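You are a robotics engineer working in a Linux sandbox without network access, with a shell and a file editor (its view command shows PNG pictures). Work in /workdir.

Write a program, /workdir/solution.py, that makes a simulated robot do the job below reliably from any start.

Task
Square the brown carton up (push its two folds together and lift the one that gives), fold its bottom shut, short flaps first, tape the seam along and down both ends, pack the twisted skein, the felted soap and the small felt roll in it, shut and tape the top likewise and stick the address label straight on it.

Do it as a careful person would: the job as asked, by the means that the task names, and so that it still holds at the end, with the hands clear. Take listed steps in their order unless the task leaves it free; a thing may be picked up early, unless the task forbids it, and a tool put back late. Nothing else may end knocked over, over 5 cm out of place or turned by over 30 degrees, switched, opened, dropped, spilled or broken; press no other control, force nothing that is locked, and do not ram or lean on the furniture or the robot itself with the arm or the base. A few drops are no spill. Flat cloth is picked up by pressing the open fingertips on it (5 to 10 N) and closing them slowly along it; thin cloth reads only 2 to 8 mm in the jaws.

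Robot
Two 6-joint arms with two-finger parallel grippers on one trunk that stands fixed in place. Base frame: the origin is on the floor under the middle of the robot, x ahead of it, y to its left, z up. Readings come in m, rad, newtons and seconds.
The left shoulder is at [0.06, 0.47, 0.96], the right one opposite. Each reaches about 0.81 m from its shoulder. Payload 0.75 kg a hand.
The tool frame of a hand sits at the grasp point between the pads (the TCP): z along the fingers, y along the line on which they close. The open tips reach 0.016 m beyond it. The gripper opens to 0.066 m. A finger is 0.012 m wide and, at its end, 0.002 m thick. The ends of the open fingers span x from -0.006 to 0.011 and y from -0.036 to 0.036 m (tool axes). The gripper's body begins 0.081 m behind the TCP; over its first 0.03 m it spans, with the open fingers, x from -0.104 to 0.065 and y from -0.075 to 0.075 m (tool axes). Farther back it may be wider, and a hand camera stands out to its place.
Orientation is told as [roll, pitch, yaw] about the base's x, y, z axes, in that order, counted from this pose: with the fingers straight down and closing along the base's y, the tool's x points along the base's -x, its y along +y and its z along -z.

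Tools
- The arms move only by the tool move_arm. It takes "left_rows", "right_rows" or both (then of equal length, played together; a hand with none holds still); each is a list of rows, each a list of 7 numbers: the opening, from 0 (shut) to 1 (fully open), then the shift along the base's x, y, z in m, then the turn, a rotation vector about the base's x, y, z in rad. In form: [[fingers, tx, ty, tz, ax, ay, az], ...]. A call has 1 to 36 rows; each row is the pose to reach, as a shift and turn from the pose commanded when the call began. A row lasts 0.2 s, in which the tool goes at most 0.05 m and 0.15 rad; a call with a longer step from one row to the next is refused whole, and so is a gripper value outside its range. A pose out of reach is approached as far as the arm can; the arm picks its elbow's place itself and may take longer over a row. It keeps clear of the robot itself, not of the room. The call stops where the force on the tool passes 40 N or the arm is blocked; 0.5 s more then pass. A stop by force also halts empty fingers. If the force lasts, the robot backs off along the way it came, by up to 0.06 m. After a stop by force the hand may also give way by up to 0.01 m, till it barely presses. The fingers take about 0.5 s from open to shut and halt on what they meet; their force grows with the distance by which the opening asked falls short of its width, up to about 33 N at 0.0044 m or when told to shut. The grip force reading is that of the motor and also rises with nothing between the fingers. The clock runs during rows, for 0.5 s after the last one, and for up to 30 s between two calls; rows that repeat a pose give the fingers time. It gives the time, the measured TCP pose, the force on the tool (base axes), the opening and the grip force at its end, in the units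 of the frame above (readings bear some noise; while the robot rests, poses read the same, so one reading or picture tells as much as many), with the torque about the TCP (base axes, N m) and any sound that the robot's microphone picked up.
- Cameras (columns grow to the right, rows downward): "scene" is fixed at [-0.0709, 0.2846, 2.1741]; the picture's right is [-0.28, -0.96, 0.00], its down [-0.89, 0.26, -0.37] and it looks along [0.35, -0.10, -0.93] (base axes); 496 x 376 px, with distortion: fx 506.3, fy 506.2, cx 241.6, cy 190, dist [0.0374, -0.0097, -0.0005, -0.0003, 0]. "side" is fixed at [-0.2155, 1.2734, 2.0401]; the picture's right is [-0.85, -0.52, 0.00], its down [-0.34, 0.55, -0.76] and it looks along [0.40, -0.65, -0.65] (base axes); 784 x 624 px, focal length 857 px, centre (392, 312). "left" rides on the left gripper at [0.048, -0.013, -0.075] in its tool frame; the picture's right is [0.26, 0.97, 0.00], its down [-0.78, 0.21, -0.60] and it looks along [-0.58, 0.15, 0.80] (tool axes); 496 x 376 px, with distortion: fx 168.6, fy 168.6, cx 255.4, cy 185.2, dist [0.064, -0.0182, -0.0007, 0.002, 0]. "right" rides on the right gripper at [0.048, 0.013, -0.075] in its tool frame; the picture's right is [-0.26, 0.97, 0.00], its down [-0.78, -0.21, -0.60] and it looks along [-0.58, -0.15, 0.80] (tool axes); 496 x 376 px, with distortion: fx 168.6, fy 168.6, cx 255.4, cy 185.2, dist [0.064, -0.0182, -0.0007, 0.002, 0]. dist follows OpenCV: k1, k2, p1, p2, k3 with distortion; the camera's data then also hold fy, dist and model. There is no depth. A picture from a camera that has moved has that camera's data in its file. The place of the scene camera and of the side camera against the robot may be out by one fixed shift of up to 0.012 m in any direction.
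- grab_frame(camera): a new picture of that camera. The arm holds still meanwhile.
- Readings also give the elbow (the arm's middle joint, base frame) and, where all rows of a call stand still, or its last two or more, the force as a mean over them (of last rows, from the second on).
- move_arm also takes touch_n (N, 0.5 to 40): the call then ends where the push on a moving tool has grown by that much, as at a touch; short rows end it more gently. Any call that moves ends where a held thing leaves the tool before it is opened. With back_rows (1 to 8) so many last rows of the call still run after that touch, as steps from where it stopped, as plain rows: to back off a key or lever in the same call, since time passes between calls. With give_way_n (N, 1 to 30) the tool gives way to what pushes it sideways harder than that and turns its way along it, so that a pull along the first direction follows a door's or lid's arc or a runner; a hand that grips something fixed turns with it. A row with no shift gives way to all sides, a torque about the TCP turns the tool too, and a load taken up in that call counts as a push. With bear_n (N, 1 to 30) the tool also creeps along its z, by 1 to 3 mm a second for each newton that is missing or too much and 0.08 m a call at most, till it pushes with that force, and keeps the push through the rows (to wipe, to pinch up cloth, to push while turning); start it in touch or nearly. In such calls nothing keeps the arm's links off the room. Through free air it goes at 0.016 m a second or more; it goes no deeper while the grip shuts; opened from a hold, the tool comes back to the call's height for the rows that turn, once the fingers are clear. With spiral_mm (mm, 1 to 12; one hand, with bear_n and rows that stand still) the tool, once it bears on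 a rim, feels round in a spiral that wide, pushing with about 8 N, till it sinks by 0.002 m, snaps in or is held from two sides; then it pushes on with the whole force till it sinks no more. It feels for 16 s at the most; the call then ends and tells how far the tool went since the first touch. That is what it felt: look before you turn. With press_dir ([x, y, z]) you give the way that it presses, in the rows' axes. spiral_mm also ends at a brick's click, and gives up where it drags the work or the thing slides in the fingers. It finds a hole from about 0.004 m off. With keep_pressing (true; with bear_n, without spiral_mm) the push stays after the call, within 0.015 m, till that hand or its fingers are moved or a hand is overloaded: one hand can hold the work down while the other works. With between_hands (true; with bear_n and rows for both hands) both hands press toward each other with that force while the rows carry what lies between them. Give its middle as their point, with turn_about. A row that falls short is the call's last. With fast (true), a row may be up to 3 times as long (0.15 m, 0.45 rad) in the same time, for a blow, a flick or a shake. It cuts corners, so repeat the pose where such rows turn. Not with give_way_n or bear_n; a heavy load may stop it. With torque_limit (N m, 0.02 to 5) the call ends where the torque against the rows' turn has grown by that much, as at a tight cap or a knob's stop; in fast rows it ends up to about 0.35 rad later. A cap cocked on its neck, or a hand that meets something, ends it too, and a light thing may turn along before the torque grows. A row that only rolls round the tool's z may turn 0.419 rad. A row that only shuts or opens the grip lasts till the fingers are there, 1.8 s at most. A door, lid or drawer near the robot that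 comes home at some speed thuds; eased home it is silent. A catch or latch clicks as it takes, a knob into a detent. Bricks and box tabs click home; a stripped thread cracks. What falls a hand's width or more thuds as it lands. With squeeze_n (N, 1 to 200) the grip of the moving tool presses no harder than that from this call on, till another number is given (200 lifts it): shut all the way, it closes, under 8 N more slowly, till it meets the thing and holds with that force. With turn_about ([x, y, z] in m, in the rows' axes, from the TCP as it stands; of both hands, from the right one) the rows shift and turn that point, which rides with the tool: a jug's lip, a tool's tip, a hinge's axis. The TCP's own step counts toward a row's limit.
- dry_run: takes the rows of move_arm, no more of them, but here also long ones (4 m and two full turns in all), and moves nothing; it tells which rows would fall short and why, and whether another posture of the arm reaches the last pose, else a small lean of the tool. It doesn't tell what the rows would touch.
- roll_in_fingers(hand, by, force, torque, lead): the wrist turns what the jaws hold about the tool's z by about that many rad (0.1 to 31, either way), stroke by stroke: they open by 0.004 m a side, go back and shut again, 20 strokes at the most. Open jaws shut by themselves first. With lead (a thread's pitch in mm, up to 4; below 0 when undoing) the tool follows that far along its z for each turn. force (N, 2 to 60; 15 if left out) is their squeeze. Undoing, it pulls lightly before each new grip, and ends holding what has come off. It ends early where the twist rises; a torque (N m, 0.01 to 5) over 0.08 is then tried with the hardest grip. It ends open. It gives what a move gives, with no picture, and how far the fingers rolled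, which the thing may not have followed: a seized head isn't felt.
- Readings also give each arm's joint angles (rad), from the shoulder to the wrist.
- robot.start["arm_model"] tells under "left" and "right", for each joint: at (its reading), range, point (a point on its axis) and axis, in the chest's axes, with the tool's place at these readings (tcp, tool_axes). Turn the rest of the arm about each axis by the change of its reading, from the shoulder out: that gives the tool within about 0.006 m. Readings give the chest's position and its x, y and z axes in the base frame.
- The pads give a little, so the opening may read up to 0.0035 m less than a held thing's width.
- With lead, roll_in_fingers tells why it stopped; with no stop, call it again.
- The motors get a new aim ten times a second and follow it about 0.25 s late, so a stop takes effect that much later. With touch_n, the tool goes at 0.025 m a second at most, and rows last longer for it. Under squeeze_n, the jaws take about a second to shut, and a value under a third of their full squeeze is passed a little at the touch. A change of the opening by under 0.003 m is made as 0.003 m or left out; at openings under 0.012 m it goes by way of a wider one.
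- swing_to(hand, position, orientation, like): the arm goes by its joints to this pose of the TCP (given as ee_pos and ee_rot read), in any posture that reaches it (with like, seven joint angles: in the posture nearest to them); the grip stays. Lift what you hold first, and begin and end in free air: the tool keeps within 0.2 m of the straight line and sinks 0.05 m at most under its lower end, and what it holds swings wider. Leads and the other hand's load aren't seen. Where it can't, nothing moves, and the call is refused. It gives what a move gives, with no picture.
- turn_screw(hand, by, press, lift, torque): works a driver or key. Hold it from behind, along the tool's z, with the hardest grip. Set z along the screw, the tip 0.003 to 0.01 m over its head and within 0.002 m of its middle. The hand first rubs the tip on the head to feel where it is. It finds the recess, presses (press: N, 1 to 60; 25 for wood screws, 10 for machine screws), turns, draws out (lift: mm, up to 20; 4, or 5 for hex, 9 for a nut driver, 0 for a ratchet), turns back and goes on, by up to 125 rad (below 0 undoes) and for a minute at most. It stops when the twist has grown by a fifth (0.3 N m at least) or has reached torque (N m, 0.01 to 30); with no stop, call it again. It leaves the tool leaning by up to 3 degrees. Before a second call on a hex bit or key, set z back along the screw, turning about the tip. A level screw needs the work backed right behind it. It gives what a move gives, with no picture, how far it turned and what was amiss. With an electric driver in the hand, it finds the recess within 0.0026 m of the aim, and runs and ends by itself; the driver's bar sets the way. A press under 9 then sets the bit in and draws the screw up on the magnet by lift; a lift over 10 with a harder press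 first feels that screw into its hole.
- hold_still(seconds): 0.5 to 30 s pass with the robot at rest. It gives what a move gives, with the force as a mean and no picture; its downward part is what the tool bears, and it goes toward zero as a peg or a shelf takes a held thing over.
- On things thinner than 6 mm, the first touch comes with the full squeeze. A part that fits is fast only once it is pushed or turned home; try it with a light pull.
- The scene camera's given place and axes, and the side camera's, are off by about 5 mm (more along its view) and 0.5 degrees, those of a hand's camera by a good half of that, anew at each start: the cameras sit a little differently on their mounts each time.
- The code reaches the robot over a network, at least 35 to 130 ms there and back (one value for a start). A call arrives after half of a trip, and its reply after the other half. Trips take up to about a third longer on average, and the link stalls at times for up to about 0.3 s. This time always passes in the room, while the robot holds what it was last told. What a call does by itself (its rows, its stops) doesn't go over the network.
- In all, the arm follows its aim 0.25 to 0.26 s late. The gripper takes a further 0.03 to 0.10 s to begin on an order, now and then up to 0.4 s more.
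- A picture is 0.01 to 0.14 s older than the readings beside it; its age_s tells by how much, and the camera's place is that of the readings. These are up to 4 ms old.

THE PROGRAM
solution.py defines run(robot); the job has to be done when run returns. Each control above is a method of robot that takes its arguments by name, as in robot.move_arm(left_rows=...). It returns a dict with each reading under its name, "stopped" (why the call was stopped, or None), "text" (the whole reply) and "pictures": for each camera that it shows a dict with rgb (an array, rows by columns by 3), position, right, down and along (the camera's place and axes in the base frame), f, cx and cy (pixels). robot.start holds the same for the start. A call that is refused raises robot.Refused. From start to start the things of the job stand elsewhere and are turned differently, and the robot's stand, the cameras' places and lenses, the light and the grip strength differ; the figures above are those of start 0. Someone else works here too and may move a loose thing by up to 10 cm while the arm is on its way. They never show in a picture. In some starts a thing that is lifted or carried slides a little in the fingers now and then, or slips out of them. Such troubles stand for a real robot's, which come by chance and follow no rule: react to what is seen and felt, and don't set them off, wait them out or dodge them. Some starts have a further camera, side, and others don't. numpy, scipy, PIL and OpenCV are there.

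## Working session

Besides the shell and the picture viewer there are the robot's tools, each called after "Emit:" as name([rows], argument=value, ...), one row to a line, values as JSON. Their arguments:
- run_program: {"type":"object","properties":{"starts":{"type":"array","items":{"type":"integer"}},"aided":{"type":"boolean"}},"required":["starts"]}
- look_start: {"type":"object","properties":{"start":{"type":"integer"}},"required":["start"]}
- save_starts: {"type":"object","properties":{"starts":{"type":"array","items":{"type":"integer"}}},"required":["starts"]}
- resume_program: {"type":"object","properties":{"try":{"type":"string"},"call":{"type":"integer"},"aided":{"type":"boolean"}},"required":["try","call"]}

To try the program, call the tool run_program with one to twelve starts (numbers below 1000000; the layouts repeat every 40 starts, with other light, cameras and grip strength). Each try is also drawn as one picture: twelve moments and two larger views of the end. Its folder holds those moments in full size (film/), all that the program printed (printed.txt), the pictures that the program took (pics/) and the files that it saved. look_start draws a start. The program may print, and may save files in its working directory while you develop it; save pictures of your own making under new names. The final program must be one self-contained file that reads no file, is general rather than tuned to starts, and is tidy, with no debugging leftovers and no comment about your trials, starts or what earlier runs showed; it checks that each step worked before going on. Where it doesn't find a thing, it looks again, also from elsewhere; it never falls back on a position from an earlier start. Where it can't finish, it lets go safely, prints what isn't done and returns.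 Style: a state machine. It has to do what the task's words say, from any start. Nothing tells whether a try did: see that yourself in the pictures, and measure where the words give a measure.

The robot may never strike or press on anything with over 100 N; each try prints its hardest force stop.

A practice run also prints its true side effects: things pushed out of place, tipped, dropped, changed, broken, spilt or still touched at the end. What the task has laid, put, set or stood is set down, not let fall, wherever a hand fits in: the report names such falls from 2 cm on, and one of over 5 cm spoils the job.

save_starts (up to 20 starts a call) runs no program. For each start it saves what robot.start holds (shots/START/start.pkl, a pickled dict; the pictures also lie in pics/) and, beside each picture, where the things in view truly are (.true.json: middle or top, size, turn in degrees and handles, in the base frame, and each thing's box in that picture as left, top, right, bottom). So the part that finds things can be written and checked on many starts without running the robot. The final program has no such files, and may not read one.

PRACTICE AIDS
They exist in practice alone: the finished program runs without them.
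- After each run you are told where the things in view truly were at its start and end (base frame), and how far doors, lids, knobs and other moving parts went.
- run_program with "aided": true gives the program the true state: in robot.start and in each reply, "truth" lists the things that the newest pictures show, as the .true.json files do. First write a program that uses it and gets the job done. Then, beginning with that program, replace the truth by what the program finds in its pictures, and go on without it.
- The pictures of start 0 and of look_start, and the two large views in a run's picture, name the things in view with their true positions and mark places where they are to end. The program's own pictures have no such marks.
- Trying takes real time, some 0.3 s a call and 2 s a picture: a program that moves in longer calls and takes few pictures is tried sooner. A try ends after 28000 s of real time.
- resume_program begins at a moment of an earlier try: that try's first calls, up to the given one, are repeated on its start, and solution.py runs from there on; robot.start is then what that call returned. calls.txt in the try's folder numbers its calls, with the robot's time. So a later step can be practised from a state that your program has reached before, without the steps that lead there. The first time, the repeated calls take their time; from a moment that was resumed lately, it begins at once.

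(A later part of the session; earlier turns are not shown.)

Emit:
run_program(starts=[186,128,129,130,131,132,133,134,135,136], aided=true)

```text
start 186: the program ran to its end; ended at 1093 s after 630 calls; force stops 8, the hardest at 40 N; side effects: none; picture: runs/153_start186/film.png
truly, at the start (base frame, m): brown carton middle [0.5, 0.197, 0.742], turned -87.0 degrees; twisted skein middle [0.528, 0.482, 0.758], turned 81.0 degrees; brown carton inside top [0.455, 0.195, 0.813], turned -87.0 degrees; felted soap middle [0.633, 0.456, 0.756], turned -113.0 degrees; small felt roll middle [0.55, 0.367, 0.759], turned 1.0 degrees; address label middle [0.498, -0.323, 0.815], turned -75.0 degrees; brown carton left bottom flap middle [0.416, 0.228, 0.748], turned to 0.0 degrees (shut 90.0, open 0.0); brown carton back bottom flap middle [0.42, 0.053, 0.751], turned to 0.0 degrees (shut 90.0, open 0.0); brown carton front bottom flap middle [0.413, 0.193, 0.742], turned to 0.0 degrees (shut 90.0, open 0.0); brown carton left wall middle [0.498, 0.232, 0.748], turned to 2.0 degrees (shut 90.0, open 0.0); brown carton back wall middle [0.507, 0.058, 0.751], turned to 178.0 degrees (shut 90.0, open 0.0); brown carton left top flap middle [0.58, 0.237, 0.748], turned to 0.0 degrees (shut 90.0, open 0.0); brown carton front top flap middle [0.586, 0.202, 0.742], turned to 0.0 degrees (shut 90.0, open 0.0); brown carton back top flap middle [0.593, 0.062, 0.751], turned to 0.0 degrees (shut 90.0, open 0.0); leaflet middle [0.77, 0.347, 0.887], turned -90.0 degrees
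truly, at the end (base frame, m): brown carton middle [0.434, -0.026, 0.792], turned 147.0 degrees; twisted skein middle [0.425, 0.015, 0.766], turned 145.0 degrees; brown carton inside top [0.473, 0.035, 0.748], turned 147.0 degrees; felted soap middle [0.465, 0.077, 0.762], turned 148.0 degrees; small felt roll middle [0.442, 0.047, 0.79], turned -31.0 degrees; address label middle [0.461, 0.021, 0.845], turned -122.0 degrees; brown carton front top flap middle [0.453, 0.004, 0.843], turned to 90.3 degrees (shut 90.0, open 0.0); brown carton right top flap middle [0.411, 0.076, 0.839], turned to 89.9 degrees (shut 90.0, open 0.0); brown carton back top flap middle [0.486, 0.069, 0.843], turned to 90.3 degrees (shut 90.0, open 0.0); brown carton left top flap middle [0.529, -0.003, 0.838], turned to 92.1 degrees (shut 90.0, open 0.0); brown carton right wall middle [0.38, 0.094, 0.792], turned to 87.2 degrees (shut 90.0, open 0.0); brown carton back wall middle [0.506, 0.099, 0.792], turned to 92.8 degrees (shut 90.0, open 0.0); brown carton left wall middle [0.56, -0.021, 0.792], turned to 87.2 degrees (shut 90.0, open 0.0); label feeder middle [0.523, -0.317, 0.777], turned -75.0 degrees; brown carton front bottom flap middle [0.453, 0.004, 0.742], turned to 90.0 degrees (shut 90.0, open 0.0); brown carton back bottom flap middle [0.486, 0.069, 0.742], turned to 90.0 degrees (shut 90.0, open 0.0)
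truly, parts that move: brown carton left bottom flap turns from 90 (shut) to 0 (open) degrees: 0 at the start, -2.1 to 103.7 on the way, 89.7 at the end; brown carton back bottom flap turns from 90 (shut) to 0 (open) degrees: 0 at the start, -0.1 to 90.4 on the way, 90 at the end; brown carton front bottom flap turns from 90 (shut) to 0 (open) degrees: 0 at the start, -4.7 to 90.7 on the way, 90 at the end; brown carton left wall turns from 90 (shut) to 0 (open) degrees: 2 at the start, 2 to 135 on the way, 87.2 at the end; brown carton back wall turns from 90 (shut) to 0 (open) degrees: 178 at the start, 45 to 178 on the way, 92.8 at the end; brown carton left top flap turns from 90 (shut) to 0 (open) degrees: 0 at the start, -2.2 to 164.2 on the way, 92.1 at the end; brown carton front top flap turns from 90 (shut) to 0 (open) degrees: 0 at the start, -36.6 to 90.4 on the way, 90.3 at the end; brown carton back top flap turns from 90 (shut) to 0 (open) degrees: 0 at the start, -34.4 to 90.4 on the way, 90.3 at the end
  choose right [0.17, 48.263, 12.0] [ 0.8  1.1  0.6  0.   1.3 -0. ] 4.48
  REACH square:1566 right short 0.013 to [ 0.467 -0.054  0.89 ] q [ 0.79  0.96  0.58  0.    1.6  -0.81]
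  REACH square:1568 right short 0.027 to [0.47  0.057 0.829] q [ 0.86  1.06  0.66  0.19  1.02 -0.81]
  STOP 214 in row 5 (right hand): the arm was blocked; the commanded pose is now the measured
tape: stopped in row 5 (right hand): the arm was blocked; the commanded pose is now the measured one
  STOP 217 in row 5 (right hand): the force on the tool passed its limit at 40 N (the reading
  tape [ 0.66  0.66  0.67  0.68  0.68  0.68  0.67  0.74  0.7   0.02 -0.  ]
  choose left [-90.0] [ 0.5  0.9  0.6  0.8  1.7 -0.1] 4.18
survey@0 make_room@32 drag_gun@32 recover@42 inspect_lying@48 make_room@52 slide@52 inspect_lying@58 make_room@62 square@62 inspect_lying@81 stand_up@85 short@100 crease_far@125 near@138 right@161 left@167 take_gun@174 right_gun@182 tape@185 recover@214 inspect@226 check_tape@230 left@238 take_gun@245 right_gun@253 tape@257 put_gun@294 check_tape@299 tip_over@307 set_upright@321 spread@336 pick@348 stow@358 pick@370 stow@383 pick@396 stow@408 pick@419 gather@425 short@437 crease_far@462 near@476 right@499 left@505 take_gun@512 right_gun@520 tape@524 put_gun@568 check_tape@573 take_label@584 stick_label@595 press_label@617 -> done

start 128: the program ran to its end; ended at 933 s after 533 calls; force stops 0; side effects: none; picture: runs/153_start128/film.png
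truly, at the start (base frame, m): brown carton middle [0.46, 0.125, 0.742], turned -87.0 degrees; twisted skein middle [0.377, 0.327, 0.758], turned 96.0 degrees; brown carton inside top [0.415, 0.122, 0.813], turned -87.0 degrees; felted soap middle [0.474, 0.333, 0.756], turned -94.0 degrees; small felt roll middle [0.496, 0.465, 0.759], turned -143.0 degrees; address label middle [0.563, -0.435, 0.815], turned -72.0 degrees; brown carton back bottom flap middle [0.382, -0.02, 0.751], turned to 0.0 degrees (shut 90.0, open 0.0); brown carton right bottom flap middle [0.388, -0.055, 0.744], turned to -0.0 degrees (shut 90.0, open 0.0); brown carton front bottom flap middle [0.374, 0.12, 0.742], turned to 0.0 degrees (shut 90.0, open 0.0); brown carton back wall middle [0.468, -0.015, 0.751], turned to 178.0 degrees (shut 90.0, open 0.0); brown carton left bottom flap middle [0.375, 0.155, 0.748], turned to 0.0 degrees (shut 90.0, open 0.0); brown carton right wall middle [0.47, -0.05, 0.744], turned to 2.0 degrees (shut 90.0, open 0.0); brown carton left wall middle [0.458, 0.16, 0.748], turned to 2.0 degrees (shut 90.0, open 0.0); brown carton back top flap middle [0.554, -0.01, 0.751], turned to 0.0 degrees (shut 90.0, open 0.0); brown carton right top flap middle [0.552, -0.045, 0.744], turned to -0.0 degrees (shut 90.0, open 0.0); leaflet middle [0.718, 0.324, 0.887], turned -89.0 degrees
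truly, at the end (base frame, m): brown carton middle [0.384, -0.059, 0.792], turned 149.0 degrees; twisted skein middle [0.371, -0.022, 0.766], turned 151.0 degrees; brown carton inside top [0.42, 0.003, 0.748], turned 149.0 degrees; felted soap middle [0.411, 0.043, 0.762], turned -31.0 degrees; small felt roll middle [0.384, 0.013, 0.789], turned -28.0 degrees; address label middle [0.41, -0.021, 0.845], turned 59.0 degrees; brown carton front top flap middle [0.402, -0.028, 0.843], turned to 90.3 degrees (shut 90.0, open 0.0); brown carton right top flap middle [0.357, 0.042, 0.839], turned to 90.0 degrees (shut 90.0, open 0.0); brown carton back top flap middle [0.434, 0.037, 0.843], turned to 90.3 degrees (shut 90.0, open 0.0); brown carton left top flap middle [0.479, -0.033, 0.839], turned to 90.0 degrees (shut 90.0, open 0.0); brown carton right wall middle [0.326, 0.059, 0.792], turned to 87.8 degrees (shut 90.0, open 0.0); brown carton back wall middle [0.452, 0.067, 0.792], turned to 92.2 degrees (shut 90.0, open 0.0); brown carton left wall middle [0.51, -0.05, 0.792], turned to 87.8 degrees (shut 90.0, open 0.0); brown carton right bottom flap middle [0.357, 0.042, 0.745], turned to 89.7 degrees (shut 90.0, open 0.0); brown carton front bottom flap middle [0.402, -0.028, 0.742], turned to 90.0 degrees (shut 90.0, open 0.0); teal tape gun middle [0.52, -0.273, 0.769], turned 3.0 degrees
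truly, parts that move: brown carton back bottom flap turns from 90 (shut) to 0 (open) degrees: 0 at the start, -0.1 to 90.4 on the way, 90 at the end; brown carton right bottom flap turns from 90 (shut) to 0 (open) degrees: -0 at the start, -0.3 to 164.8 on the way, 89.7 at the end; brown carton front bottom flap turns from 90 (shut) to 0 (open) degrees: 0 at the start, -4.4 to 90.7 on the way, 90 at the end; brown carton back wall turns from 90 (shut) to 0 (open) degrees: 178 at the start, 45 to 178 on the way, 92.2 at the end; brown carton left bottom flap turns from 90 (shut) to 0 (open) degrees: 0 at the start, -2.3 to 105 on the way, 89.7 at the end; brown carton right wall turns from 90 (shut) to 0 (open) degrees: 2 at the start, 2 to 135 on the way, 87.8 at the end; brown carton left wall turns from 90 (shut) to 0 (open) degrees: 2 at the start, 2 to 135 on the way, 87.8 at the end; brown carton back top flap turns from 90 (shut) to 0 (open) degrees: 0 at the start, -34.7 to 90.4 on the way, 90.3 at the end
survey@0 make_room@31 slide@31 inspect_lying@38 make_room@42 square@42 inspect_lying@61 stand_up@65 short@79 crease_far@98 near@111 right@134 left@140 take_gun@147 right_gun@155 tape@160 put_gun@201 check_tape@206 tip_over@214 set_upright@228 spread@242 pick@254 stow@264 pick@276 stow@286 pick@299 stow@309 pick@321 gather@327 short@339 crease_far@364 near@376 right@399 left@405 take_gun@412 right_gun@420 tape@425 put_gun@468 check_tape@473 take_label@484 stick_label@495 press_label@520 -> done

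start 129: the program ran to its end; ended at 868 s after 515 calls; force stops 0; side effects: none; picture: runs/153_start129/film.png
truly, at the start (base frame, m): brown carton middle [0.388, 0.106, 0.742], turned -79.0 degrees; twisted skein middle [0.353, 0.394, 0.758], turned 94.0 degrees; brown carton inside top [0.344, 0.097, 0.813], turned -79.0 degrees; felted soap middle [0.503, 0.271, 0.756], turned -2.0 degrees; small felt roll middle [0.474, 0.393, 0.759], turned 156.0 degrees; address label middle [0.451, -0.46, 0.815], turned -56.0 degrees; leaflet middle [0.661, 0.258, 0.887], turned -89.0 degrees; brown carton left top flap middle [0.463, 0.155, 0.748], turned to 0.0 degrees (shut 90.0, open 0.0); brown carton left wall middle [0.382, 0.14, 0.748], turned to 2.0 degrees (shut 90.0, open 0.0); brown carton back bottom flap middle [0.329, -0.048, 0.751], turned to 0.0 degrees (shut 90.0, open 0.0); brown carton front top flap middle [0.473, 0.122, 0.742], turned to 0.0 degrees (shut 90.0, open 0.0); brown carton left bottom flap middle [0.301, 0.125, 0.748], turned to 0.0 degrees (shut 90.0, open 0.0); brown carton front bottom flap middle [0.303, 0.09, 0.742], turned to 0.0 degrees (shut 90.0, open 0.0); brown carton back wall middle [0.414, -0.032, 0.751], turned to 178.0 degrees (shut 90.0, open 0.0); brown carton back top flap middle [0.499, -0.016, 0.751], turned to 0.0 degrees (shut 90.0, open 0.0); teal tape gun middle [0.472, -0.237, 0.769], turned -3.0 degrees
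truly, at the end (base frame, m): brown carton middle [0.357, -0.052, 0.792], turned 155.0 degrees; twisted skein middle [0.344, -0.016, 0.766], turned 150.0 degrees; brown carton inside top [0.388, 0.013, 0.748], turned 155.0 degrees; felted soap middle [0.38, 0.05, 0.762], turned 154.0 degrees; small felt roll middle [0.355, 0.02, 0.786], turned 154.0 degrees; address label middle [0.377, -0.009, 0.845], turned 67.0 degrees; brown carton front top flap middle [0.372, -0.02, 0.843], turned to 90.3 degrees (shut 90.0, open 0.0); brown carton right top flap middle [0.322, 0.046, 0.839], turned to 90.0 degrees (shut 90.0, open 0.0); brown carton back top flap middle [0.399, 0.048, 0.843], turned to 90.3 degrees (shut 90.0, open 0.0); brown carton left top flap middle [0.449, -0.017, 0.839], turned to 90.0 degrees (shut 90.0, open 0.0); brown carton back wall middle [0.414, 0.08, 0.792], turned to 92.2 degrees (shut 90.0, open 0.0); brown carton right wall middle [0.289, 0.06, 0.792], turned to 87.8 degrees (shut 90.0, open 0.0); brown carton left wall middle [0.482, -0.031, 0.792], turned to 87.8 degrees (shut 90.0, open 0.0); teal tape gun middle [0.47, -0.246, 0.769], turned 0.0 degrees; brown carton front bottom flap middle [0.372, -0.02, 0.742], turned to 90.0 degrees (shut 90.0, open 0.0); brown carton back bottom flap middle [0.399, 0.048, 0.742], turned to 90.0 degrees (shut 90.0, open 0.0)
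truly, parts that move: brown carton left top flap turns from 90 (shut) to 0 (open) degrees: 0 at the start, -2.3 to 159.6 on the way, 90 at the end; brown carton left wall turns from 90 (shut) to 0 (open) degrees: 2 at the start, 2 to 135 on the way, 87.8 at the end; brown carton back bottom flap turns from 90 (shut) to 0 (open) degrees: 0 at the start, 0 to 90.4 on the way, 90 at the end; brown carton front top flap turns from 90 (shut) to 0 (open) degrees: 0 at the start, -35.6 to 90.4 on the way, 90.3 at the end; brown carton left bottom flap turns from 90 (shut) to 0 (open) degrees: 0 at the start, -1.6 to 106.3 on the way, 89.7 at the end; brown carton front bottom flap turns from 90 (shut) to 0 (open) degrees: 0 at the start, -4.6 to 90.5 on the way, 90 at the end; brown carton back wall turns from 90 (shut) to 0 (open) degrees: 178 at the start, 45 to 178 on the way, 92.2 at the end; brown carton back top flap turns from 90 (shut) to 0 (open) degrees: 0 at the start, -35.2 to 90.3 on the way, 90.3 at the end
survey@0 make_room@32 square@32 inspect_lying@51 stand_up@55 short@69 crease_far@88 near@101 right@124 left@130 take_gun@137 right_gun@145 tape@150 put_gun@187 check_tape@192 tip_over@200 set_upright@214 spread@228 pick@240 stow@250 pick@261 stow@274 pick@288 stow@301 pick@312 gather@318 short@330 crease_far@355 near@368 right@391 left@397 take_gun@404 right_gun@412 tape@417 put_gun@456 check_tape@461 take_label@472 stick_label@482 press_label@502 -> done

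start 130: the program ran to its end; ended at 929 s after 545 calls; force stops 0; side effects: none; picture: runs/153_start130/film.png
truly, at the start (base frame, m): brown carton middle [0.418, 0.103, 0.742], turned -82.0 degrees; twisted skein middle [0.467, 0.254, 0.758], turned -2.0 degrees; brown carton inside top [0.374, 0.097, 0.813], turned -82.0 degrees; felted soap middle [0.368, 0.346, 0.756], turned -4.0 degrees; small felt roll middle [0.452, 0.452, 0.759], turned 158.0 degrees; address label middle [0.562, -0.438, 0.815], turned -71.0 degrees; brown carton back bottom flap middle [0.352, -0.047, 0.751], turned to 0.0 degrees (shut 90.0, open 0.0); brown carton front bottom flap middle [0.333, 0.092, 0.742], turned to 0.0 degrees (shut 90.0, open 0.0); brown carton back wall middle [0.437, -0.035, 0.751], turned to 178.0 degrees (shut 90.0, open 0.0); leaflet middle [0.661, 0.271, 0.887], turned -86.0 degrees; brown carton left bottom flap middle [0.332, 0.127, 0.748], turned to 0.0 degrees (shut 90.0, open 0.0); brown carton left wall middle [0.413, 0.138, 0.748], turned to 2.0 degrees (shut 90.0, open 0.0); brown carton left top flap middle [0.495, 0.149, 0.748], turned to 0.0 degrees (shut 90.0, open 0.0); brown carton back top flap middle [0.523, -0.023, 0.751], turned to 0.0 degrees (shut 90.0, open 0.0); brown carton front top flap middle [0.504, 0.115, 0.742], turned to 0.0 degrees (shut 90.0, open 0.0); teal tape gun middle [0.515, -0.215, 0.769], turned 11.0 degrees
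truly, at the end (base frame, m): brown carton middle [0.362, -0.052, 0.792], turned 153.0 degrees; twisted skein middle [0.347, -0.021, 0.766], turned 153.0 degrees; brown carton inside top [0.395, 0.011, 0.748], turned 153.0 degrees; felted soap middle [0.389, 0.053, 0.762], turned 151.0 degrees; small felt roll middle [0.359, 0.015, 0.777], turned 153.0 degrees; address label middle [0.386, -0.009, 0.845], turned 62.0 degrees; brown carton front top flap middle [0.379, -0.021, 0.843], turned to 90.3 degrees (shut 90.0, open 0.0); brown carton right top flap middle [0.33, 0.047, 0.839], turned to 90.0 degrees (shut 90.0, open 0.0); brown carton back top flap middle [0.406, 0.046, 0.843], turned to 90.3 degrees (shut 90.0, open 0.0); brown carton left top flap middle [0.455, -0.021, 0.839], turned to 90.0 degrees (shut 90.0, open 0.0); brown carton right wall middle [0.297, 0.062, 0.792], turned to 87.2 degrees (shut 90.0, open 0.0); brown carton back wall middle [0.422, 0.078, 0.792], turned to 92.8 degrees (shut 90.0, open 0.0); brown carton left wall middle [0.487, -0.036, 0.792], turned to 87.2 degrees (shut 90.0, open 0.0); brown carton front bottom flap middle [0.379, -0.021, 0.742], turned to 90.0 degrees (shut 90.0, open 0.0); brown carton back bottom flap middle [0.406, 0.046, 0.742], turned to 90.0 degrees (shut 90.0, open 0.0); teal tape gun middle [0.519, -0.225, 0.769], turned 10.0 degrees
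truly, parts that move: brown carton back bottom flap turns from 90 (shut) to 0 (open) degrees: 0 at the start, 0 to 90.4 on the way, 90 at the end; brown carton front bottom flap turns from 90 (shut) to 0 (open) degrees: 0 at the start, -4.6 to 90.7 on the way, 90 at the end; brown carton back wall turns from 90 (shut) to 0 (open) degrees: 178 at the start, 45 to 178 on the way, 92.8 at the end; brown carton left bottom flap turns from 90 (shut) to 0 (open) degrees: 0 at the start, -1.9 to 106.2 on the way, 89.7 at the end; brown carton left wall turns from 90 (shut) to 0 (open) degrees: 2 at the start, 2 to 135 on the way, 87.2 at the end; brown carton left top flap turns from 90 (shut) to 0 (open) degrees: 0 at the start, -2.8 to 161.6 on the way, 90 at the end; brown carton back top flap turns from 90 (shut) to 0 (open) degrees: 0 at the start, -35.4 to 90.3 on the way, 90.3 at the end; brown carton front top flap turns from 90 (shut) to 0 (open) degrees: 0 at the start, -37.5 to 90.4 on the way, 90.3 at the end
survey@0 make_room@32 slide@32 inspect_lying@38 make_room@42 clear@42 make_room@57 square@57 inspect_lying@76 stand_up@80 short@94 crease_far@113 near@126 right@149 left@155 take_gun@162 right_gun@170 tape@173 put_gun@210 check_tape@215 tip_over@223 set_upright@237 spread@251 pick@263 stow@275 pick@288 stow@298 pick@312 stow@323 pick@335 gather@341 short@353 crease_far@378 near@392 right@415 left@421 take_gun@428 right_gun@436 tape@439 put_gun@478 check_tape@483 take_label@494 stick_label@509 press_label@532 -> done

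start 131: the program ran to its end; ended at 951 s after 532 calls; force stops 0; side effects: none; picture: runs/153_start131/film.png
truly, at the start (base frame, m): brown carton middle [0.41, 0.197, 0.742], turned -84.0 degrees; twisted skein middle [0.412, 0.452, 0.758], turned -79.0 degrees; brown carton inside top [0.366, 0.193, 0.813], turned -84.0 degrees; felted soap middle [0.506, 0.401, 0.756], turned -73.0 degrees; small felt roll middle [0.594, 0.43, 0.759], turned 91.0 degrees; address label middle [0.622, -0.394, 0.815], turned -72.0 degrees; brown carton left bottom flap middle [0.325, 0.224, 0.748], turned to 0.0 degrees (shut 90.0, open 0.0); brown carton left wall middle [0.407, 0.232, 0.748], turned to 2.0 degrees (shut 90.0, open 0.0); brown carton back bottom flap middle [0.339, 0.049, 0.751], turned to 0.0 degrees (shut 90.0, open 0.0); brown carton front bottom flap middle [0.324, 0.189, 0.742], turned to 0.0 degrees (shut 90.0, open 0.0); brown carton back wall middle [0.425, 0.058, 0.751], turned to 178.0 degrees (shut 90.0, open 0.0); brown carton left top flap middle [0.489, 0.241, 0.748], turned to 0.0 degrees (shut 90.0, open 0.0); brown carton front top flap middle [0.496, 0.206, 0.742], turned to 0.0 degrees (shut 90.0, open 0.0); brown carton back top flap middle [0.51, 0.067, 0.751], turned to 0.0 degrees (shut 90.0, open 0.0); teal tape gun middle [0.55, -0.167, 0.769], turned 16.0 degrees
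truly, at the end (base frame, m): brown carton middle [0.381, -0.07, 0.792], turned 150.0 degrees; twisted skein middle [0.369, -0.034, 0.766], turned -31.0 degrees; brown carton inside top [0.417, -0.008, 0.748], turned 150.0 degrees; felted soap middle [0.409, 0.033, 0.762], turned -30.0 degrees; small felt roll middle [0.383, 0.002, 0.788], turned 152.0 degrees; address label middle [0.407, -0.03, 0.845], turned 59.0 degrees; brown carton front top flap middle [0.399, -0.039, 0.843], turned to 90.3 degrees (shut 90.0, open 0.0); brown carton right top flap middle [0.354, 0.031, 0.839], turned to 90.0 degrees (shut 90.0, open 0.0); brown carton back top flap middle [0.43, 0.027, 0.843], turned to 90.3 degrees (shut 90.0, open 0.0); brown carton left top flap middle [0.475, -0.043, 0.838], turned to 91.4 degrees (shut 90.0, open 0.0); brown carton right wall middle [0.322, 0.048, 0.792], turned to 87.2 degrees (shut 90.0, open 0.0); brown carton back wall middle [0.448, 0.057, 0.792], turned to 92.8 degrees (shut 90.0, open 0.0); brown carton left wall middle [0.507, -0.06, 0.792], turned to 87.2 degrees (shut 90.0, open 0.0); brown carton front bottom flap middle [0.399, -0.039, 0.742], turned to 90.0 degrees (shut 90.0, open 0.0); brown carton back bottom flap middle [0.43, 0.027, 0.742], turned to 90.0 degrees (shut 90.0, open 0.0); teal tape gun middle [0.55, -0.181, 0.769], turned 15.0 degrees
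truly, parts that move: brown carton left bottom flap turns from 90 (shut) to 0 (open) degrees: 0 at the start, -2.2 to 104.9 on the way, 89.7 at the end; brown carton left wall turns from 90 (shut) to 0 (open) degrees: 2 at the start, 2 to 135 on the way, 87.2 at the end; brown carton back bottom flap turns from 90 (shut) to 0 (open) degrees: 0 at the start, -0.8 to 90.4 on the way, 90 at the end; brown carton front bottom flap turns from 90 (shut) to 0 (open) degrees: 0 at the start, -5 to 90.7 on the way, 90 at the end; brown carton back wall turns from 90 (shut) to 0 (open) degrees: 178 at the start, 45 to 178 on the way, 92.8 at the end; brown carton left top flap turns from 90 (shut) to 0 (open) degrees: 0 at the start, -2.2 to 165.1 on the way, 91.4 at the end; brown carton front top flap turns from 90 (shut) to 0 (open) degrees: 0 at the start, -37.2 to 90.4 on the way, 90.3 at the end; brown carton back top flap turns from 90 (shut) to 0 (open) degrees: 0 at the start, -35.4 to 90.4 on the way, 90.3 at the end
  REACH travel:552 right short 0.010 to [ 0.3  -0.42  1.02] q [ 0.26 -0.54  2.23 -0.07  1.2   0.28]
  REACH square:1568 right short 0.019 to [0.413 0.087 0.829] q [ 0.96  1.01  0.76  0.18  0.97 -0.77]
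  STOP 272 in row 7 (left hand): the held thing left the tool; the commanded pose is now the 
pick: stopped in row 7 (left hand): the held thing left the tool; the commanded pose is now the measured one
survey@0 make_room@32 square@32 inspect_lying@51 stand_up@55 short@69 crease_far@88 near@101 right@124 left@130 take_gun@137 right_gun@145 tape@150 put_gun@187 check_tape@192 tip_over@200 set_upright@214 spread@228 pick@240 stow@250 pick@262 recover@272 inspect@277 pick@281 stow@291 pick@304 stow@314 pick@325 gather@331 short@343 crease_far@368 near@381 right@404 left@410 take_gun@417 right_gun@425 tape@430 put_gun@469 check_tape@474 take_label@485 stick_label@496 press_label@519 -> done

start 132: the program ran to its end; ended at 995 s after 570 calls; force stops 0; side effects: none; picture: runs/153_start132/film.png
truly, at the start (base frame, m): brown carton middle [0.436, 0.102, 0.742], turned -91.0 degrees; twisted skein middle [0.355, 0.396, 0.758], turned -84.0 degrees; brown carton inside top [0.391, 0.102, 0.813], turned -91.0 degrees; felted soap middle [0.487, 0.394, 0.756], turned 17.0 degrees; small felt roll middle [0.465, 0.291, 0.759], turned -164.0 degrees; address label middle [0.556, -0.432, 0.815], turned -110.0 degrees; brown carton back bottom flap middle [0.347, -0.037, 0.751], turned to 0.0 degrees (shut 90.0, open 0.0); leaflet middle [0.656, 0.356, 0.887], turned -87.0 degrees; brown carton left bottom flap middle [0.354, 0.138, 0.748], turned to 0.0 degrees (shut 90.0, open 0.0); brown carton back wall middle [0.433, -0.038, 0.751], turned to 178.0 degrees (shut 90.0, open 0.0); brown carton left wall middle [0.436, 0.137, 0.748], turned to 2.0 degrees (shut 90.0, open 0.0); brown carton front bottom flap middle [0.349, 0.103, 0.742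], turned to 0.0 degrees (shut 90.0, open 0.0); brown carton left top flap middle [0.519, 0.135, 0.748], turned to 0.0 degrees (shut 90.0, open 0.0); brown carton back top flap middle [0.52, -0.04, 0.751], turned to 0.0 degrees (shut 90.0, open 0.0); brown carton front top flap middle [0.522, 0.1, 0.742], turned to 0.0 degrees (shut 90.0, open 0.0); bobbin winder plug middle [0.802, 0.36, 0.995], turned 90.0 degrees
truly, at the end (base frame, m): brown carton middle [0.349, -0.053, 0.792], turned 153.0 degrees; twisted skein middle [0.338, -0.017, 0.766], turned -27.0 degrees; brown carton inside top [0.382, 0.011, 0.748], turned 153.0 degrees; felted soap middle [0.373, 0.053, 0.762], turned 153.0 degrees; small felt roll middle [0.349, 0.02, 0.788], turned -25.0 degrees; address label middle [0.36, -0.004, 0.845], turned -118.0 degrees; brown carton front top flap middle [0.366, -0.021, 0.843], turned to 90.3 degrees (shut 90.0, open 0.0); brown carton right top flap middle [0.317, 0.046, 0.839], turned to 90.0 degrees (shut 90.0, open 0.0); brown carton back top flap middle [0.393, 0.046, 0.843], turned to 90.3 degrees (shut 90.0, open 0.0); brown carton left top flap middle [0.442, -0.021, 0.839], turned to 91.0 degrees (shut 90.0, open 0.0); brown carton right wall middle [0.284, 0.061, 0.792], turned to 87.5 degrees (shut 90.0, open 0.0); brown carton back wall middle [0.409, 0.078, 0.792], turned to 92.5 degrees (shut 90.0, open 0.0); brown carton left wall middle [0.474, -0.036, 0.792], turned to 87.5 degrees (shut 90.0, open 0.0); brown carton front bottom flap middle [0.366, -0.021, 0.742], turned to 90.0 degrees (shut 90.0, open 0.0); brown carton back bottom flap middle [0.393, 0.046, 0.742], turned to 90.0 degrees (shut 90.0, open 0.0); brown carton left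 bottom flap middle [0.442, -0.021, 0.745], turned to 89.7 degrees (shut 90.0, open 0.0)
truly, parts that move: brown carton back bottom flap turns from 90 (shut) to 0 (open) degrees: 0 at the start, 0 to 90.4 on the way, 90 at the end; brown carton left bottom flap turns from 90 (shut) to 0 (open) degrees: 0 at the start, -1.8 to 110.6 on the way, 89.7 at the end; brown carton back wall turns from 90 (shut) to 0 (open) degrees: 178 at the start, 45 to 178 on the way, 92.5 at the end; brown carton left wall turns from 90 (shut) to 0 (open) degrees: 2 at the start, 2 to 135 on the way, 87.5 at the end; brown carton front bottom flap turns from 90 (shut) to 0 (open) degrees: 0 at the start, -4.8 to 90.6 on the way, 90 at the end; brown carton left top flap turns from 90 (shut) to 0 (open) degrees: 0 at the start, -2.6 to 162 on the way, 91 at the end; brown carton back top flap turns from 90 (shut) to 0 (open) degrees: 0 at the start, -35 to 90.4 on the way, 90.3 at the end; brown carton front top flap turns from 90 (shut) to 0 (open) degrees: 0 at the start, -35.6 to 90.4 on the way, 90.3 at the end
survey@0 make_room@31 slide@31 inspect_lying@37 make_room@41 clear@41 make_room@53 square@53 inspect_lying@69 make_room@73 slide@73 inspect_lying@79 make_room@83 square@83 inspect_lying@104 stand_up@108 short@122 crease_far@141 near@155 right@178 left@184 take_gun@191 right_gun@199 tape@204 put_gun@241 check_tape@246 tip_over@254 set_upright@268 spread@282 pick@294 stow@306 pick@318 stow@330 pick@344 stow@354 pick@366 gather@372 short@384 crease_far@409 near@423 right@446 left@452 take_gun@459 right_gun@467 tape@472 put_gun@509 check_tape@514 take_label@525 stick_label@537 press_label@557 -> done

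start 133: the program ran to its end; ended at 875 s after 526 calls; force stops 0; side effects: none; picture: runs/153_start133/film.png
truly, at the start (base frame, m): brown carton middle [0.443, 0.173, 0.742], turned -70.0 degrees; twisted skein middle [0.484, 0.596, 0.758], turned 59.0 degrees; brown carton inside top [0.401, 0.158, 0.813], turned -70.0 degrees; felted soap middle [0.47, 0.378, 0.756], turned 27.0 degrees; small felt roll middle [0.594, 0.383, 0.759], turned -94.0 degrees; address label middle [0.596, -0.326, 0.815], turned -115.0 degrees; brown carton back bottom flap middle [0.411, 0.012, 0.751], turned to 0.0 degrees (shut 90.0, open 0.0); brown carton front bottom flap middle [0.362, 0.143, 0.742], turned to 0.0 degrees (shut 90.0, open 0.0); brown carton left bottom flap middle [0.353, 0.177, 0.748], turned to 0.0 degrees (shut 90.0, open 0.0); brown carton back wall middle [0.492, 0.042, 0.751], turned to 178.0 degrees (shut 90.0, open 0.0); brown carton left wall middle [0.431, 0.206, 0.748], turned to 2.0 degrees (shut 90.0, open 0.0); brown carton left top flap middle [0.508, 0.235, 0.748], turned to 0.0 degrees (shut 90.0, open 0.0); leaflet middle [0.717, 0.388, 0.887], turned -86.0 degrees; brown carton back top flap middle [0.573, 0.072, 0.751], turned to 0.0 degrees (shut 90.0, open 0.0); brown carton front top flap middle [0.524, 0.203, 0.742], turned to 0.0 degrees (shut 90.0, open 0.0); teal tape gun middle [0.591, -0.128, 0.769], turned 9.0 degrees
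truly, at the end (base frame, m): brown carton middle [0.378, -0.014, 0.792], turned 148.0 degrees; twisted skein middle [0.367, 0.021, 0.766], turned 147.0 degrees; brown carton inside top [0.416, 0.047, 0.748], turned 148.0 degrees; felted soap middle [0.411, 0.086, 0.762], turned 147.0 degrees; small felt roll middle [0.382, 0.056, 0.787], turned -31.0 degrees; address label middle [0.39, 0.03, 0.845], turned -123.0 degrees; brown carton right top flap middle [0.354, 0.087, 0.839], turned to 90.0 degrees (shut 90.0, open 0.0); brown carton front top flap middle [0.397, 0.016, 0.843], turned to 90.3 degrees (shut 90.0, open 0.0); brown carton back top flap middle [0.43, 0.081, 0.843], turned to 90.3 degrees (shut 90.0, open 0.0); brown carton left top flap middle [0.473, 0.01, 0.839], turned to 90.0 degrees (shut 90.0, open 0.0); brown carton right wall middle [0.322, 0.104, 0.792], turned to 87.4 degrees (shut 90.0, open 0.0); brown carton back wall middle [0.449, 0.111, 0.792], turned to 92.6 degrees (shut 90.0, open 0.0); brown carton left wall middle [0.505, -0.007, 0.792], turned to 87.4 degrees (shut 90.0, open 0.0); brown carton front bottom flap middle [0.397, 0.016, 0.742], turned to 90.0 degrees (shut 90.0, open 0.0); brown carton back bottom flap middle [0.43, 0.081, 0.742], turned to 90.0 degrees (shut 90.0, open 0.0); brown carton left bottom flap middle [0.473, 0.01, 0.745], turned to 89.7 degrees (shut 90.0, open 0.0)
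truly, parts that move: brown carton back bottom flap turns from 90 (shut) to 0 (open) degrees: 0 at the start, 0 to 90.4 on the way, 90 at the end; brown carton front bottom flap turns from 90 (shut) to 0 (open) degrees: 0 at the start, -4.3 to 90.7 on the way, 90 at the end; brown carton left bottom flap turns from 90 (shut) to 0 (open) degrees: 0 at the start, -2.2 to 106.1 on the way, 89.7 at the end; brown carton back wall turns from 90 (shut) to 0 (open) degrees: 178 at the start, 45 to 178 on the way, 92.6 at the end; brown carton left wall turns from 90 (shut) to 0 (open) degrees: 2 at the start, 2 to 135 on the way, 87.4 at the end; brown carton left top flap turns from 90 (shut) to 0 (open) degrees: 0 at the start, -2.1 to 162.1 on the way, 90 at the end; brown carton back top flap turns from 90 (shut) to 0 (open) degrees: 0 at the start, -35.3 to 90.3 on the way, 90.3 at the end; brown carton front top flap turns from 90 (shut) to 0 (open) degrees: 0 at the start, -36.9 to 90.4 on the way, 90.3 at the end
  REACH square:1566 right short 0.010 to [ 0.449 -0.04   0.889] q [ 0.84  0.97  0.58  0.    1.6  -0.98]
  REACH square:1568 right short 0.022 to [0.429 0.065 0.828] q [ 0.9   1.    0.78  0.27  1.   -1.02]
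survey@0 make_room@31 slide@31 inspect_lying@37 make_room@41 square@41 inspect_lying@60 stand_up@64 short@78 crease_far@97 near@110 right@133 left@139 take_gun@146 right_gun@154 tape@157 put_gun@194 check_tape@199 tip_over@207 set_upright@221 spread@235 pick@247 stow@257 pick@270 stow@288 pick@301 stow@311 pick@322 gather@328 short@340 crease_far@365 near@378 right@401 left@407 take_gun@414 right_gun@422 tape@425 put_gun@462 check_tape@467 take_label@478 stick_label@492 press_label@513 -> done

start 134: the program ran to its end; ended at 876 s after 522 calls; force stops 0; side effects: none; picture: runs/153_start134/film.png
truly, at the start (base frame, m): brown carton middle [0.465, 0.21, 0.742], turned -90.0 degrees; twisted skein middle [0.327, 0.544, 0.758], turned 99.0 degrees; brown carton inside top [0.42, 0.21, 0.813], turned -90.0 degrees; felted soap middle [0.476, 0.488, 0.756], turned 35.0 degrees; small felt roll middle [0.584, 0.46, 0.759], turned 85.0 degrees; address label middle [0.495, -0.31, 0.815], turned -90.0 degrees; brown carton back bottom flap middle [0.379, 0.07, 0.751], turned to 0.0 degrees (shut 90.0, open 0.0); brown carton back wall middle [0.465, 0.07, 0.751], turned to 178.0 degrees (shut 90.0, open 0.0); brown carton front bottom flap middle [0.379, 0.21, 0.742], turned to 0.0 degrees (shut 90.0, open 0.0); brown carton left bottom flap middle [0.383, 0.245, 0.748], turned to 0.0 degrees (shut 90.0, open 0.0); brown carton back top flap middle [0.551, 0.07, 0.751], turned to 0.0 degrees (shut 90.0, open 0.0); teal tape gun middle [0.489, -0.143, 0.769], turned 6.0 degrees; brown carton left wall middle [0.465, 0.245, 0.748], turned to 2.0 degrees (shut 90.0, open 0.0); brown carton front top flap middle [0.551, 0.21, 0.742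], turned to 0.0 degrees (shut 90.0, open 0.0); brown carton left top flap middle [0.547, 0.245, 0.748], turned to 0.0 degrees (shut 90.0, open 0.0); leaflet middle [0.684, 0.42, 0.887], turned -90.0 degrees
truly, at the end (base frame, m): brown carton middle [0.356, -0.019, 0.792], turned 154.0 degrees; twisted skein middle [0.341, 0.017, 0.766], turned 157.0 degrees; brown carton inside top [0.387, 0.045, 0.748], turned 154.0 degrees; felted soap middle [0.379, 0.086, 0.762], turned 152.0 degrees; small felt roll middle [0.351, 0.054, 0.787], turned -24.0 degrees; address label middle [0.369, 0.03, 0.845], turned -116.0 degrees; brown carton front top flap middle [0.371, 0.013, 0.843], turned to 90.3 degrees (shut 90.0, open 0.0); brown carton right top flap middle [0.321, 0.08, 0.839], turned to 90.0 degrees (shut 90.0, open 0.0); brown carton back top flap middle [0.398, 0.081, 0.843], turned to 90.3 degrees (shut 90.0, open 0.0); brown carton left top flap middle [0.448, 0.014, 0.839], turned to 90.0 degrees (shut 90.0, open 0.0); brown carton back wall middle [0.413, 0.113, 0.792], turned to 92.8 degrees (shut 90.0, open 0.0); brown carton right wall middle [0.289, 0.094, 0.792], turned to 87.2 degrees (shut 90.0, open 0.0); brown carton left wall middle [0.48, 0.0, 0.792], turned to 87.2 degrees (shut 90.0, open 0.0); teal tape gun middle [0.491, -0.152, 0.769], turned 4.0 degrees; brown carton front bottom flap middle [0.371, 0.013, 0.742], turned to 90.0 degrees (shut 90.0, open 0.0); brown carton back bottom flap middle [0.398, 0.081, 0.742], turned to 90.0 degrees (shut 90.0, open 0.0)
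truly, parts that move: brown carton back bottom flap turns from 90 (shut) to 0 (open) degrees: 0 at the start, 0 to 90.4 on the way, 90 at the end; brown carton back wall turns from 90 (shut) to 0 (open) degrees: 178 at the start, 45 to 178 on the way, 92.8 at the end; brown carton front bottom flap turns from 90 (shut) to 0 (open) degrees: 0 at the start, -4.5 to 90.7 on the way, 90 at the end; brown carton left bottom flap turns from 90 (shut) to 0 (open) degrees: 0 at the start, -1.8 to 103.6 on the way, 89.7 at the end; brown carton back top flap turns from 90 (shut) to 0 (open) degrees: 0 at the start, -34.5 to 90.4 on the way, 90.3 at the end; brown carton left wall turns from 90 (shut) to 0 (open) degrees: 2 at the start, 2 to 135 on the way, 87.2 at the end; brown carton front top flap turns from 90 (shut) to 0 (open) degrees: 0 at the start, -37.5 to 90.4 on the way, 90.3 at the end; brown carton left top flap turns from 90 (shut) to 0 (open) degrees: 0 at the start, -2.8 to 161.7 on the way, 90 at the end
survey@0 make_room@31 slide@31 inspect_lying@37 make_room@41 square@41 inspect_lying@60 stand_up@64 short@78 crease_far@97 near@111 right@134 left@140 take_gun@147 right_gun@155 tape@158 put_gun@195 check_tape@200 tip_over@208 set_upright@222 spread@236 pick@248 stow@258 pick@270 stow@280 pick@294 stow@305 pick@316 gather@322 short@334 crease_far@359 near@372 right@395 left@401 take_gun@408 right_gun@416 tape@419 put_gun@458 check_tape@463 take_label@474 stick_label@488 press_label@509 -> done

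start 135: the program ran to its end; ended at 917 s after 549 calls; force stops 0; side effects: none; picture: runs/153_start135/film.png
truly, at the start (base frame, m): brown carton middle [0.417, -0.014, 0.742], turned -77.0 degrees; twisted skein middle [0.369, 0.144, 0.758], turned -177.0 degrees; brown carton inside top [0.373, -0.024, 0.813], turned -77.0 degrees; felted soap middle [0.397, 0.325, 0.756], turned 8.0 degrees; small felt roll middle [0.281, 0.254, 0.759], turned -122.0 degrees; address label middle [0.38, -0.538, 0.815], turned -120.0 degrees; brown carton back bottom flap middle [0.363, -0.17, 0.751], turned to 0.0 degrees (shut 90.0, open 0.0); brown carton back wall middle [0.448, -0.151, 0.751], turned to 178.0 degrees (shut 90.0, open 0.0); leaflet middle [0.618, 0.208, 0.887], turned -91.0 degrees; brown carton back top flap middle [0.532, -0.132, 0.751], turned to 0.0 degrees (shut 90.0, open 0.0); brown carton front bottom flap middle [0.332, -0.033, 0.742], turned to 0.0 degrees (shut 90.0, open 0.0); brown carton left wall middle [0.409, 0.02, 0.748], turned to 2.0 degrees (shut 90.0, open 0.0); brown carton left bottom flap middle [0.329, 0.002, 0.748], turned to 0.0 degrees (shut 90.0, open 0.0); brown carton left top flap middle [0.489, 0.038, 0.748], turned to 0.0 degrees (shut 90.0, open 0.0); teal tape gun middle [0.504, -0.354, 0.769], turned -6.0 degrees; brown carton front top flap middle [0.501, 0.005, 0.742], turned to 0.0 degrees (shut 90.0, open 0.0)
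truly, at the end (base frame, m): brown carton middle [0.372, -0.055, 0.792], turned 153.0 degrees; twisted skein middle [0.36, -0.024, 0.766], turned 152.0 degrees; brown carton inside top [0.405, 0.009, 0.748], turned 153.0 degrees; felted soap middle [0.398, 0.048, 0.762], turned 150.0 degrees; small felt roll middle [0.367, 0.017, 0.783], turned -28.0 degrees; address label middle [0.397, -0.013, 0.845], turned 63.0 degrees; brown carton front top flap middle [0.389, -0.023, 0.843], turned to 90.3 degrees (shut 90.0, open 0.0); brown carton right top flap middle [0.339, 0.044, 0.839], turned to 90.0 degrees (shut 90.0, open 0.0); brown carton back top flap middle [0.415, 0.044, 0.843], turned to 90.3 degrees (shut 90.0, open 0.0); brown carton left top flap middle [0.465, -0.023, 0.839], turned to 90.3 degrees (shut 90.0, open 0.0); brown carton back wall middle [0.432, 0.076, 0.792], turned to 92.8 degrees (shut 90.0, open 0.0); brown carton right wall middle [0.307, 0.059, 0.792], turned to 87.2 degrees (shut 90.0, open 0.0); brown carton left wall middle [0.497, -0.038, 0.792], turned to 87.2 degrees (shut 90.0, open 0.0); leaflet middle [0.618, 0.208, 0.887], turned -91.0 degrees; brown carton front bottom flap middle [0.389, -0.023, 0.742], turned to 90.0 degrees (shut 90.0, open 0.0); brown carton back bottom flap middle [0.415, 0.044, 0.742], turned to 90.0 degrees (shut 90.0, open 0.0)
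truly, parts that move: brown carton back bottom flap turns from 90 (shut) to 0 (open) degrees: 0 at the start, 0 to 90.4 on the way, 90 at the end; brown carton back wall turns from 90 (shut) to 0 (open) degrees: 178 at the start, 45 to 178 on the way, 92.8 at the end; brown carton back top flap turns from 90 (shut) to 0 (open) degrees: 0 at the start, -35.2 to 90.3 on the way, 90.3 at the end; brown carton front bottom flap turns from 90 (shut) to 0 (open) degrees: 0 at the start, -4.7 to 90.7 on the way, 90 at the end; brown carton left wall turns from 90 (shut) to 0 (open) degrees: 2 at the start, 2 to 135 on the way, 87.2 at the end; brown carton left bottom flap turns from 90 (shut) to 0 (open) degrees: 0 at the start, -1.3 to 105.5 on the way, 89.7 at the end; brown carton left top flap turns from 90 (shut) to 0 (open) degrees: 0 at the start, -0.8 to 162 on the way, 90.3 at the end; brown carton front top flap turns from 90 (shut) to 0 (open) degrees: 0 at the start, -35.9 to 90.4 on the way, 90.3 at the end
survey@0 make_room@31 clear@31 make_room@46 slide@46 inspect_lying@52 make_room@56 square@56 inspect_lying@77 stand_up@81 short@95 crease_far@114 near@127 right@150 left@156 take_gun@163 right_gun@171 tape@176 put_gun@215 check_tape@220 tip_over@228 set_upright@242 spread@256 pick@268 stow@282 pick@294 stow@304 pick@318 stow@328 pick@340 gather@346 short@358 crease_far@383 near@397 right@420 left@426 take_gun@433 right_gun@441 tape@446 put_gun@486 check_tape@491 take_label@503 stick_label@518 press_label@536 -> done

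start 136: the program ran to its end; ended at 937 s after 579 calls; force stops 0; side effects: none; picture: runs/153_start136/film.png
truly, at the start (base frame, m): brown carton middle [0.415, 0.01, 0.742], turned -90.0 degrees; twisted skein middle [0.344, 0.363, 0.758], turned 5.0 degrees; brown carton inside top [0.37, 0.01, 0.813], turned -90.0 degrees; felted soap middle [0.417, 0.185, 0.756], turned -167.0 degrees; small felt roll middle [0.482, 0.31, 0.759], turned 83.0 degrees; address label middle [0.445, -0.51, 0.815], turned -90.0 degrees; leaflet middle [0.634, 0.22, 0.887], turned -90.0 degrees; brown carton back bottom flap middle [0.329, -0.13, 0.751], turned to 0.0 degrees (shut 90.0, open 0.0); brown carton back wall middle [0.415, -0.13, 0.751], turned to 178.0 degrees (shut 90.0, open 0.0); brown carton left wall middle [0.415, 0.045, 0.748], turned to 2.0 degrees (shut 90.0, open 0.0); brown carton left top flap middle [0.497, 0.045, 0.748], turned to 0.0 degrees (shut 90.0, open 0.0); brown carton left bottom flap middle [0.333, 0.045, 0.748], turned to 0.0 degrees (shut 90.0, open 0.0); brown carton front bottom flap middle [0.329, 0.01, 0.742], turned to 0.0 degrees (shut 90.0, open 0.0); brown carton front top flap middle [0.501, 0.01, 0.742], turned to 0.0 degrees (shut 90.0, open 0.0); brown carton back top flap middle [0.501, -0.13, 0.751], turned to 0.0 degrees (shut 90.0, open 0.0); teal tape gun middle [0.439, -0.344, 0.769], turned 6.0 degrees
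truly, at the end (base frame, m): brown carton middle [0.352, -0.053, 0.792], turned 154.0 degrees; twisted skein middle [0.338, -0.015, 0.766], turned 155.0 degrees; brown carton inside top [0.383, 0.012, 0.748], turned 154.0 degrees; felted soap middle [0.377, 0.049, 0.762], turned -28.0 degrees; small felt roll middle [0.35, 0.02, 0.79], turned 155.0 degrees; address label middle [0.379, -0.012, 0.845], turned -116.0 degrees; brown carton right top flap middle [0.318, 0.045, 0.839], turned to 89.9 degrees (shut 90.0, open 0.0); brown carton front top flap middle [0.368, -0.02, 0.843], turned to 90.3 degrees (shut 90.0, open 0.0); brown carton back top flap middle [0.396, 0.046, 0.843], turned to 90.3 degrees (shut 90.0, open 0.0); brown carton left top flap middle [0.445, -0.019, 0.839], turned to 90.0 degrees (shut 90.0, open 0.0); brown carton back wall middle [0.411, 0.078, 0.792], turned to 91.6 degrees (shut 90.0, open 0.0); brown carton right wall middle [0.286, 0.06, 0.792], turned to 88.4 degrees (shut 90.0, open 0.0); brown carton left wall middle [0.478, -0.034, 0.792], turned to 88.4 degrees (shut 90.0, open 0.0); brown carton back bottom flap middle [0.396, 0.046, 0.742], turned to 90.0 degrees (shut 90.0, open 0.0); brown carton front bottom flap middle [0.368, -0.021, 0.742], turned to 90.0 degrees (shut 90.0, open 0.0); brown carton left bottom flap middle [0.445, -0.019, 0.745], turned to 89.7 degrees (shut 90.0, open 0.0)
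truly, parts that move: brown carton back bottom flap turns from 90 (shut) to 0 (open) degrees: 0 at the start, 0 to 90.3 on the way, 90 at the end; brown carton back wall turns from 90 (shut) to 0 (open) degrees: 178 at the start, 45 to 178 on the way, 91.6 at the end; brown carton left wall turns from 90 (shut) to 0 (open) degrees: 2 at the start, 2 to 135 on the way, 88.4 at the end; brown carton left top flap turns from 90 (shut) to 0 (open) degrees: 0 at the start, -1.6 to 156.3 on the way, 90 at the end; brown carton left bottom flap turns from 90 (shut) to 0 (open) degrees: 0 at the start, -1.7 to 103.8 on the way, 89.7 at the end; brown carton front bottom flap turns from 90 (shut) to 0 (open) degrees: 0 at the start, -4.9 to 90.4 on the way, 90 at the end; brown carton front top flap turns from 90 (shut) to 0 (open) degrees: 0 at the start, -35.7 to 90.4 on the way, 90.3 at the end; brown carton back top flap turns from 90 (shut) to 0 (open) degrees: 0 at the start, -33.4 to 90.3 on the way, 90.3 at the end
survey@0 make_room@31 clear@31 make_room@46 slide@46 inspect_lying@53 make_room@57 square@57 inspect_lying@73 make_room@77 square@77 inspect_lying@96 stand_up@100 short@114 crease_far@133 near@147 right@170 left@176 take_gun@183 right_gun@191 tape@196 put_gun@237 check_tape@242 tip_over@250 set_upright@264 spread@278 pick@290 stow@300 pick@313 stow@326 pick@340 stow@361 pick@372 gather@378 short@390 crease_far@415 near@428 right@451 left@457 take_gun@464 right_gun@472 tape@477 put_gun@516 check_tape@521 take_label@532 stick_label@544 press_label@566 -> done
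```

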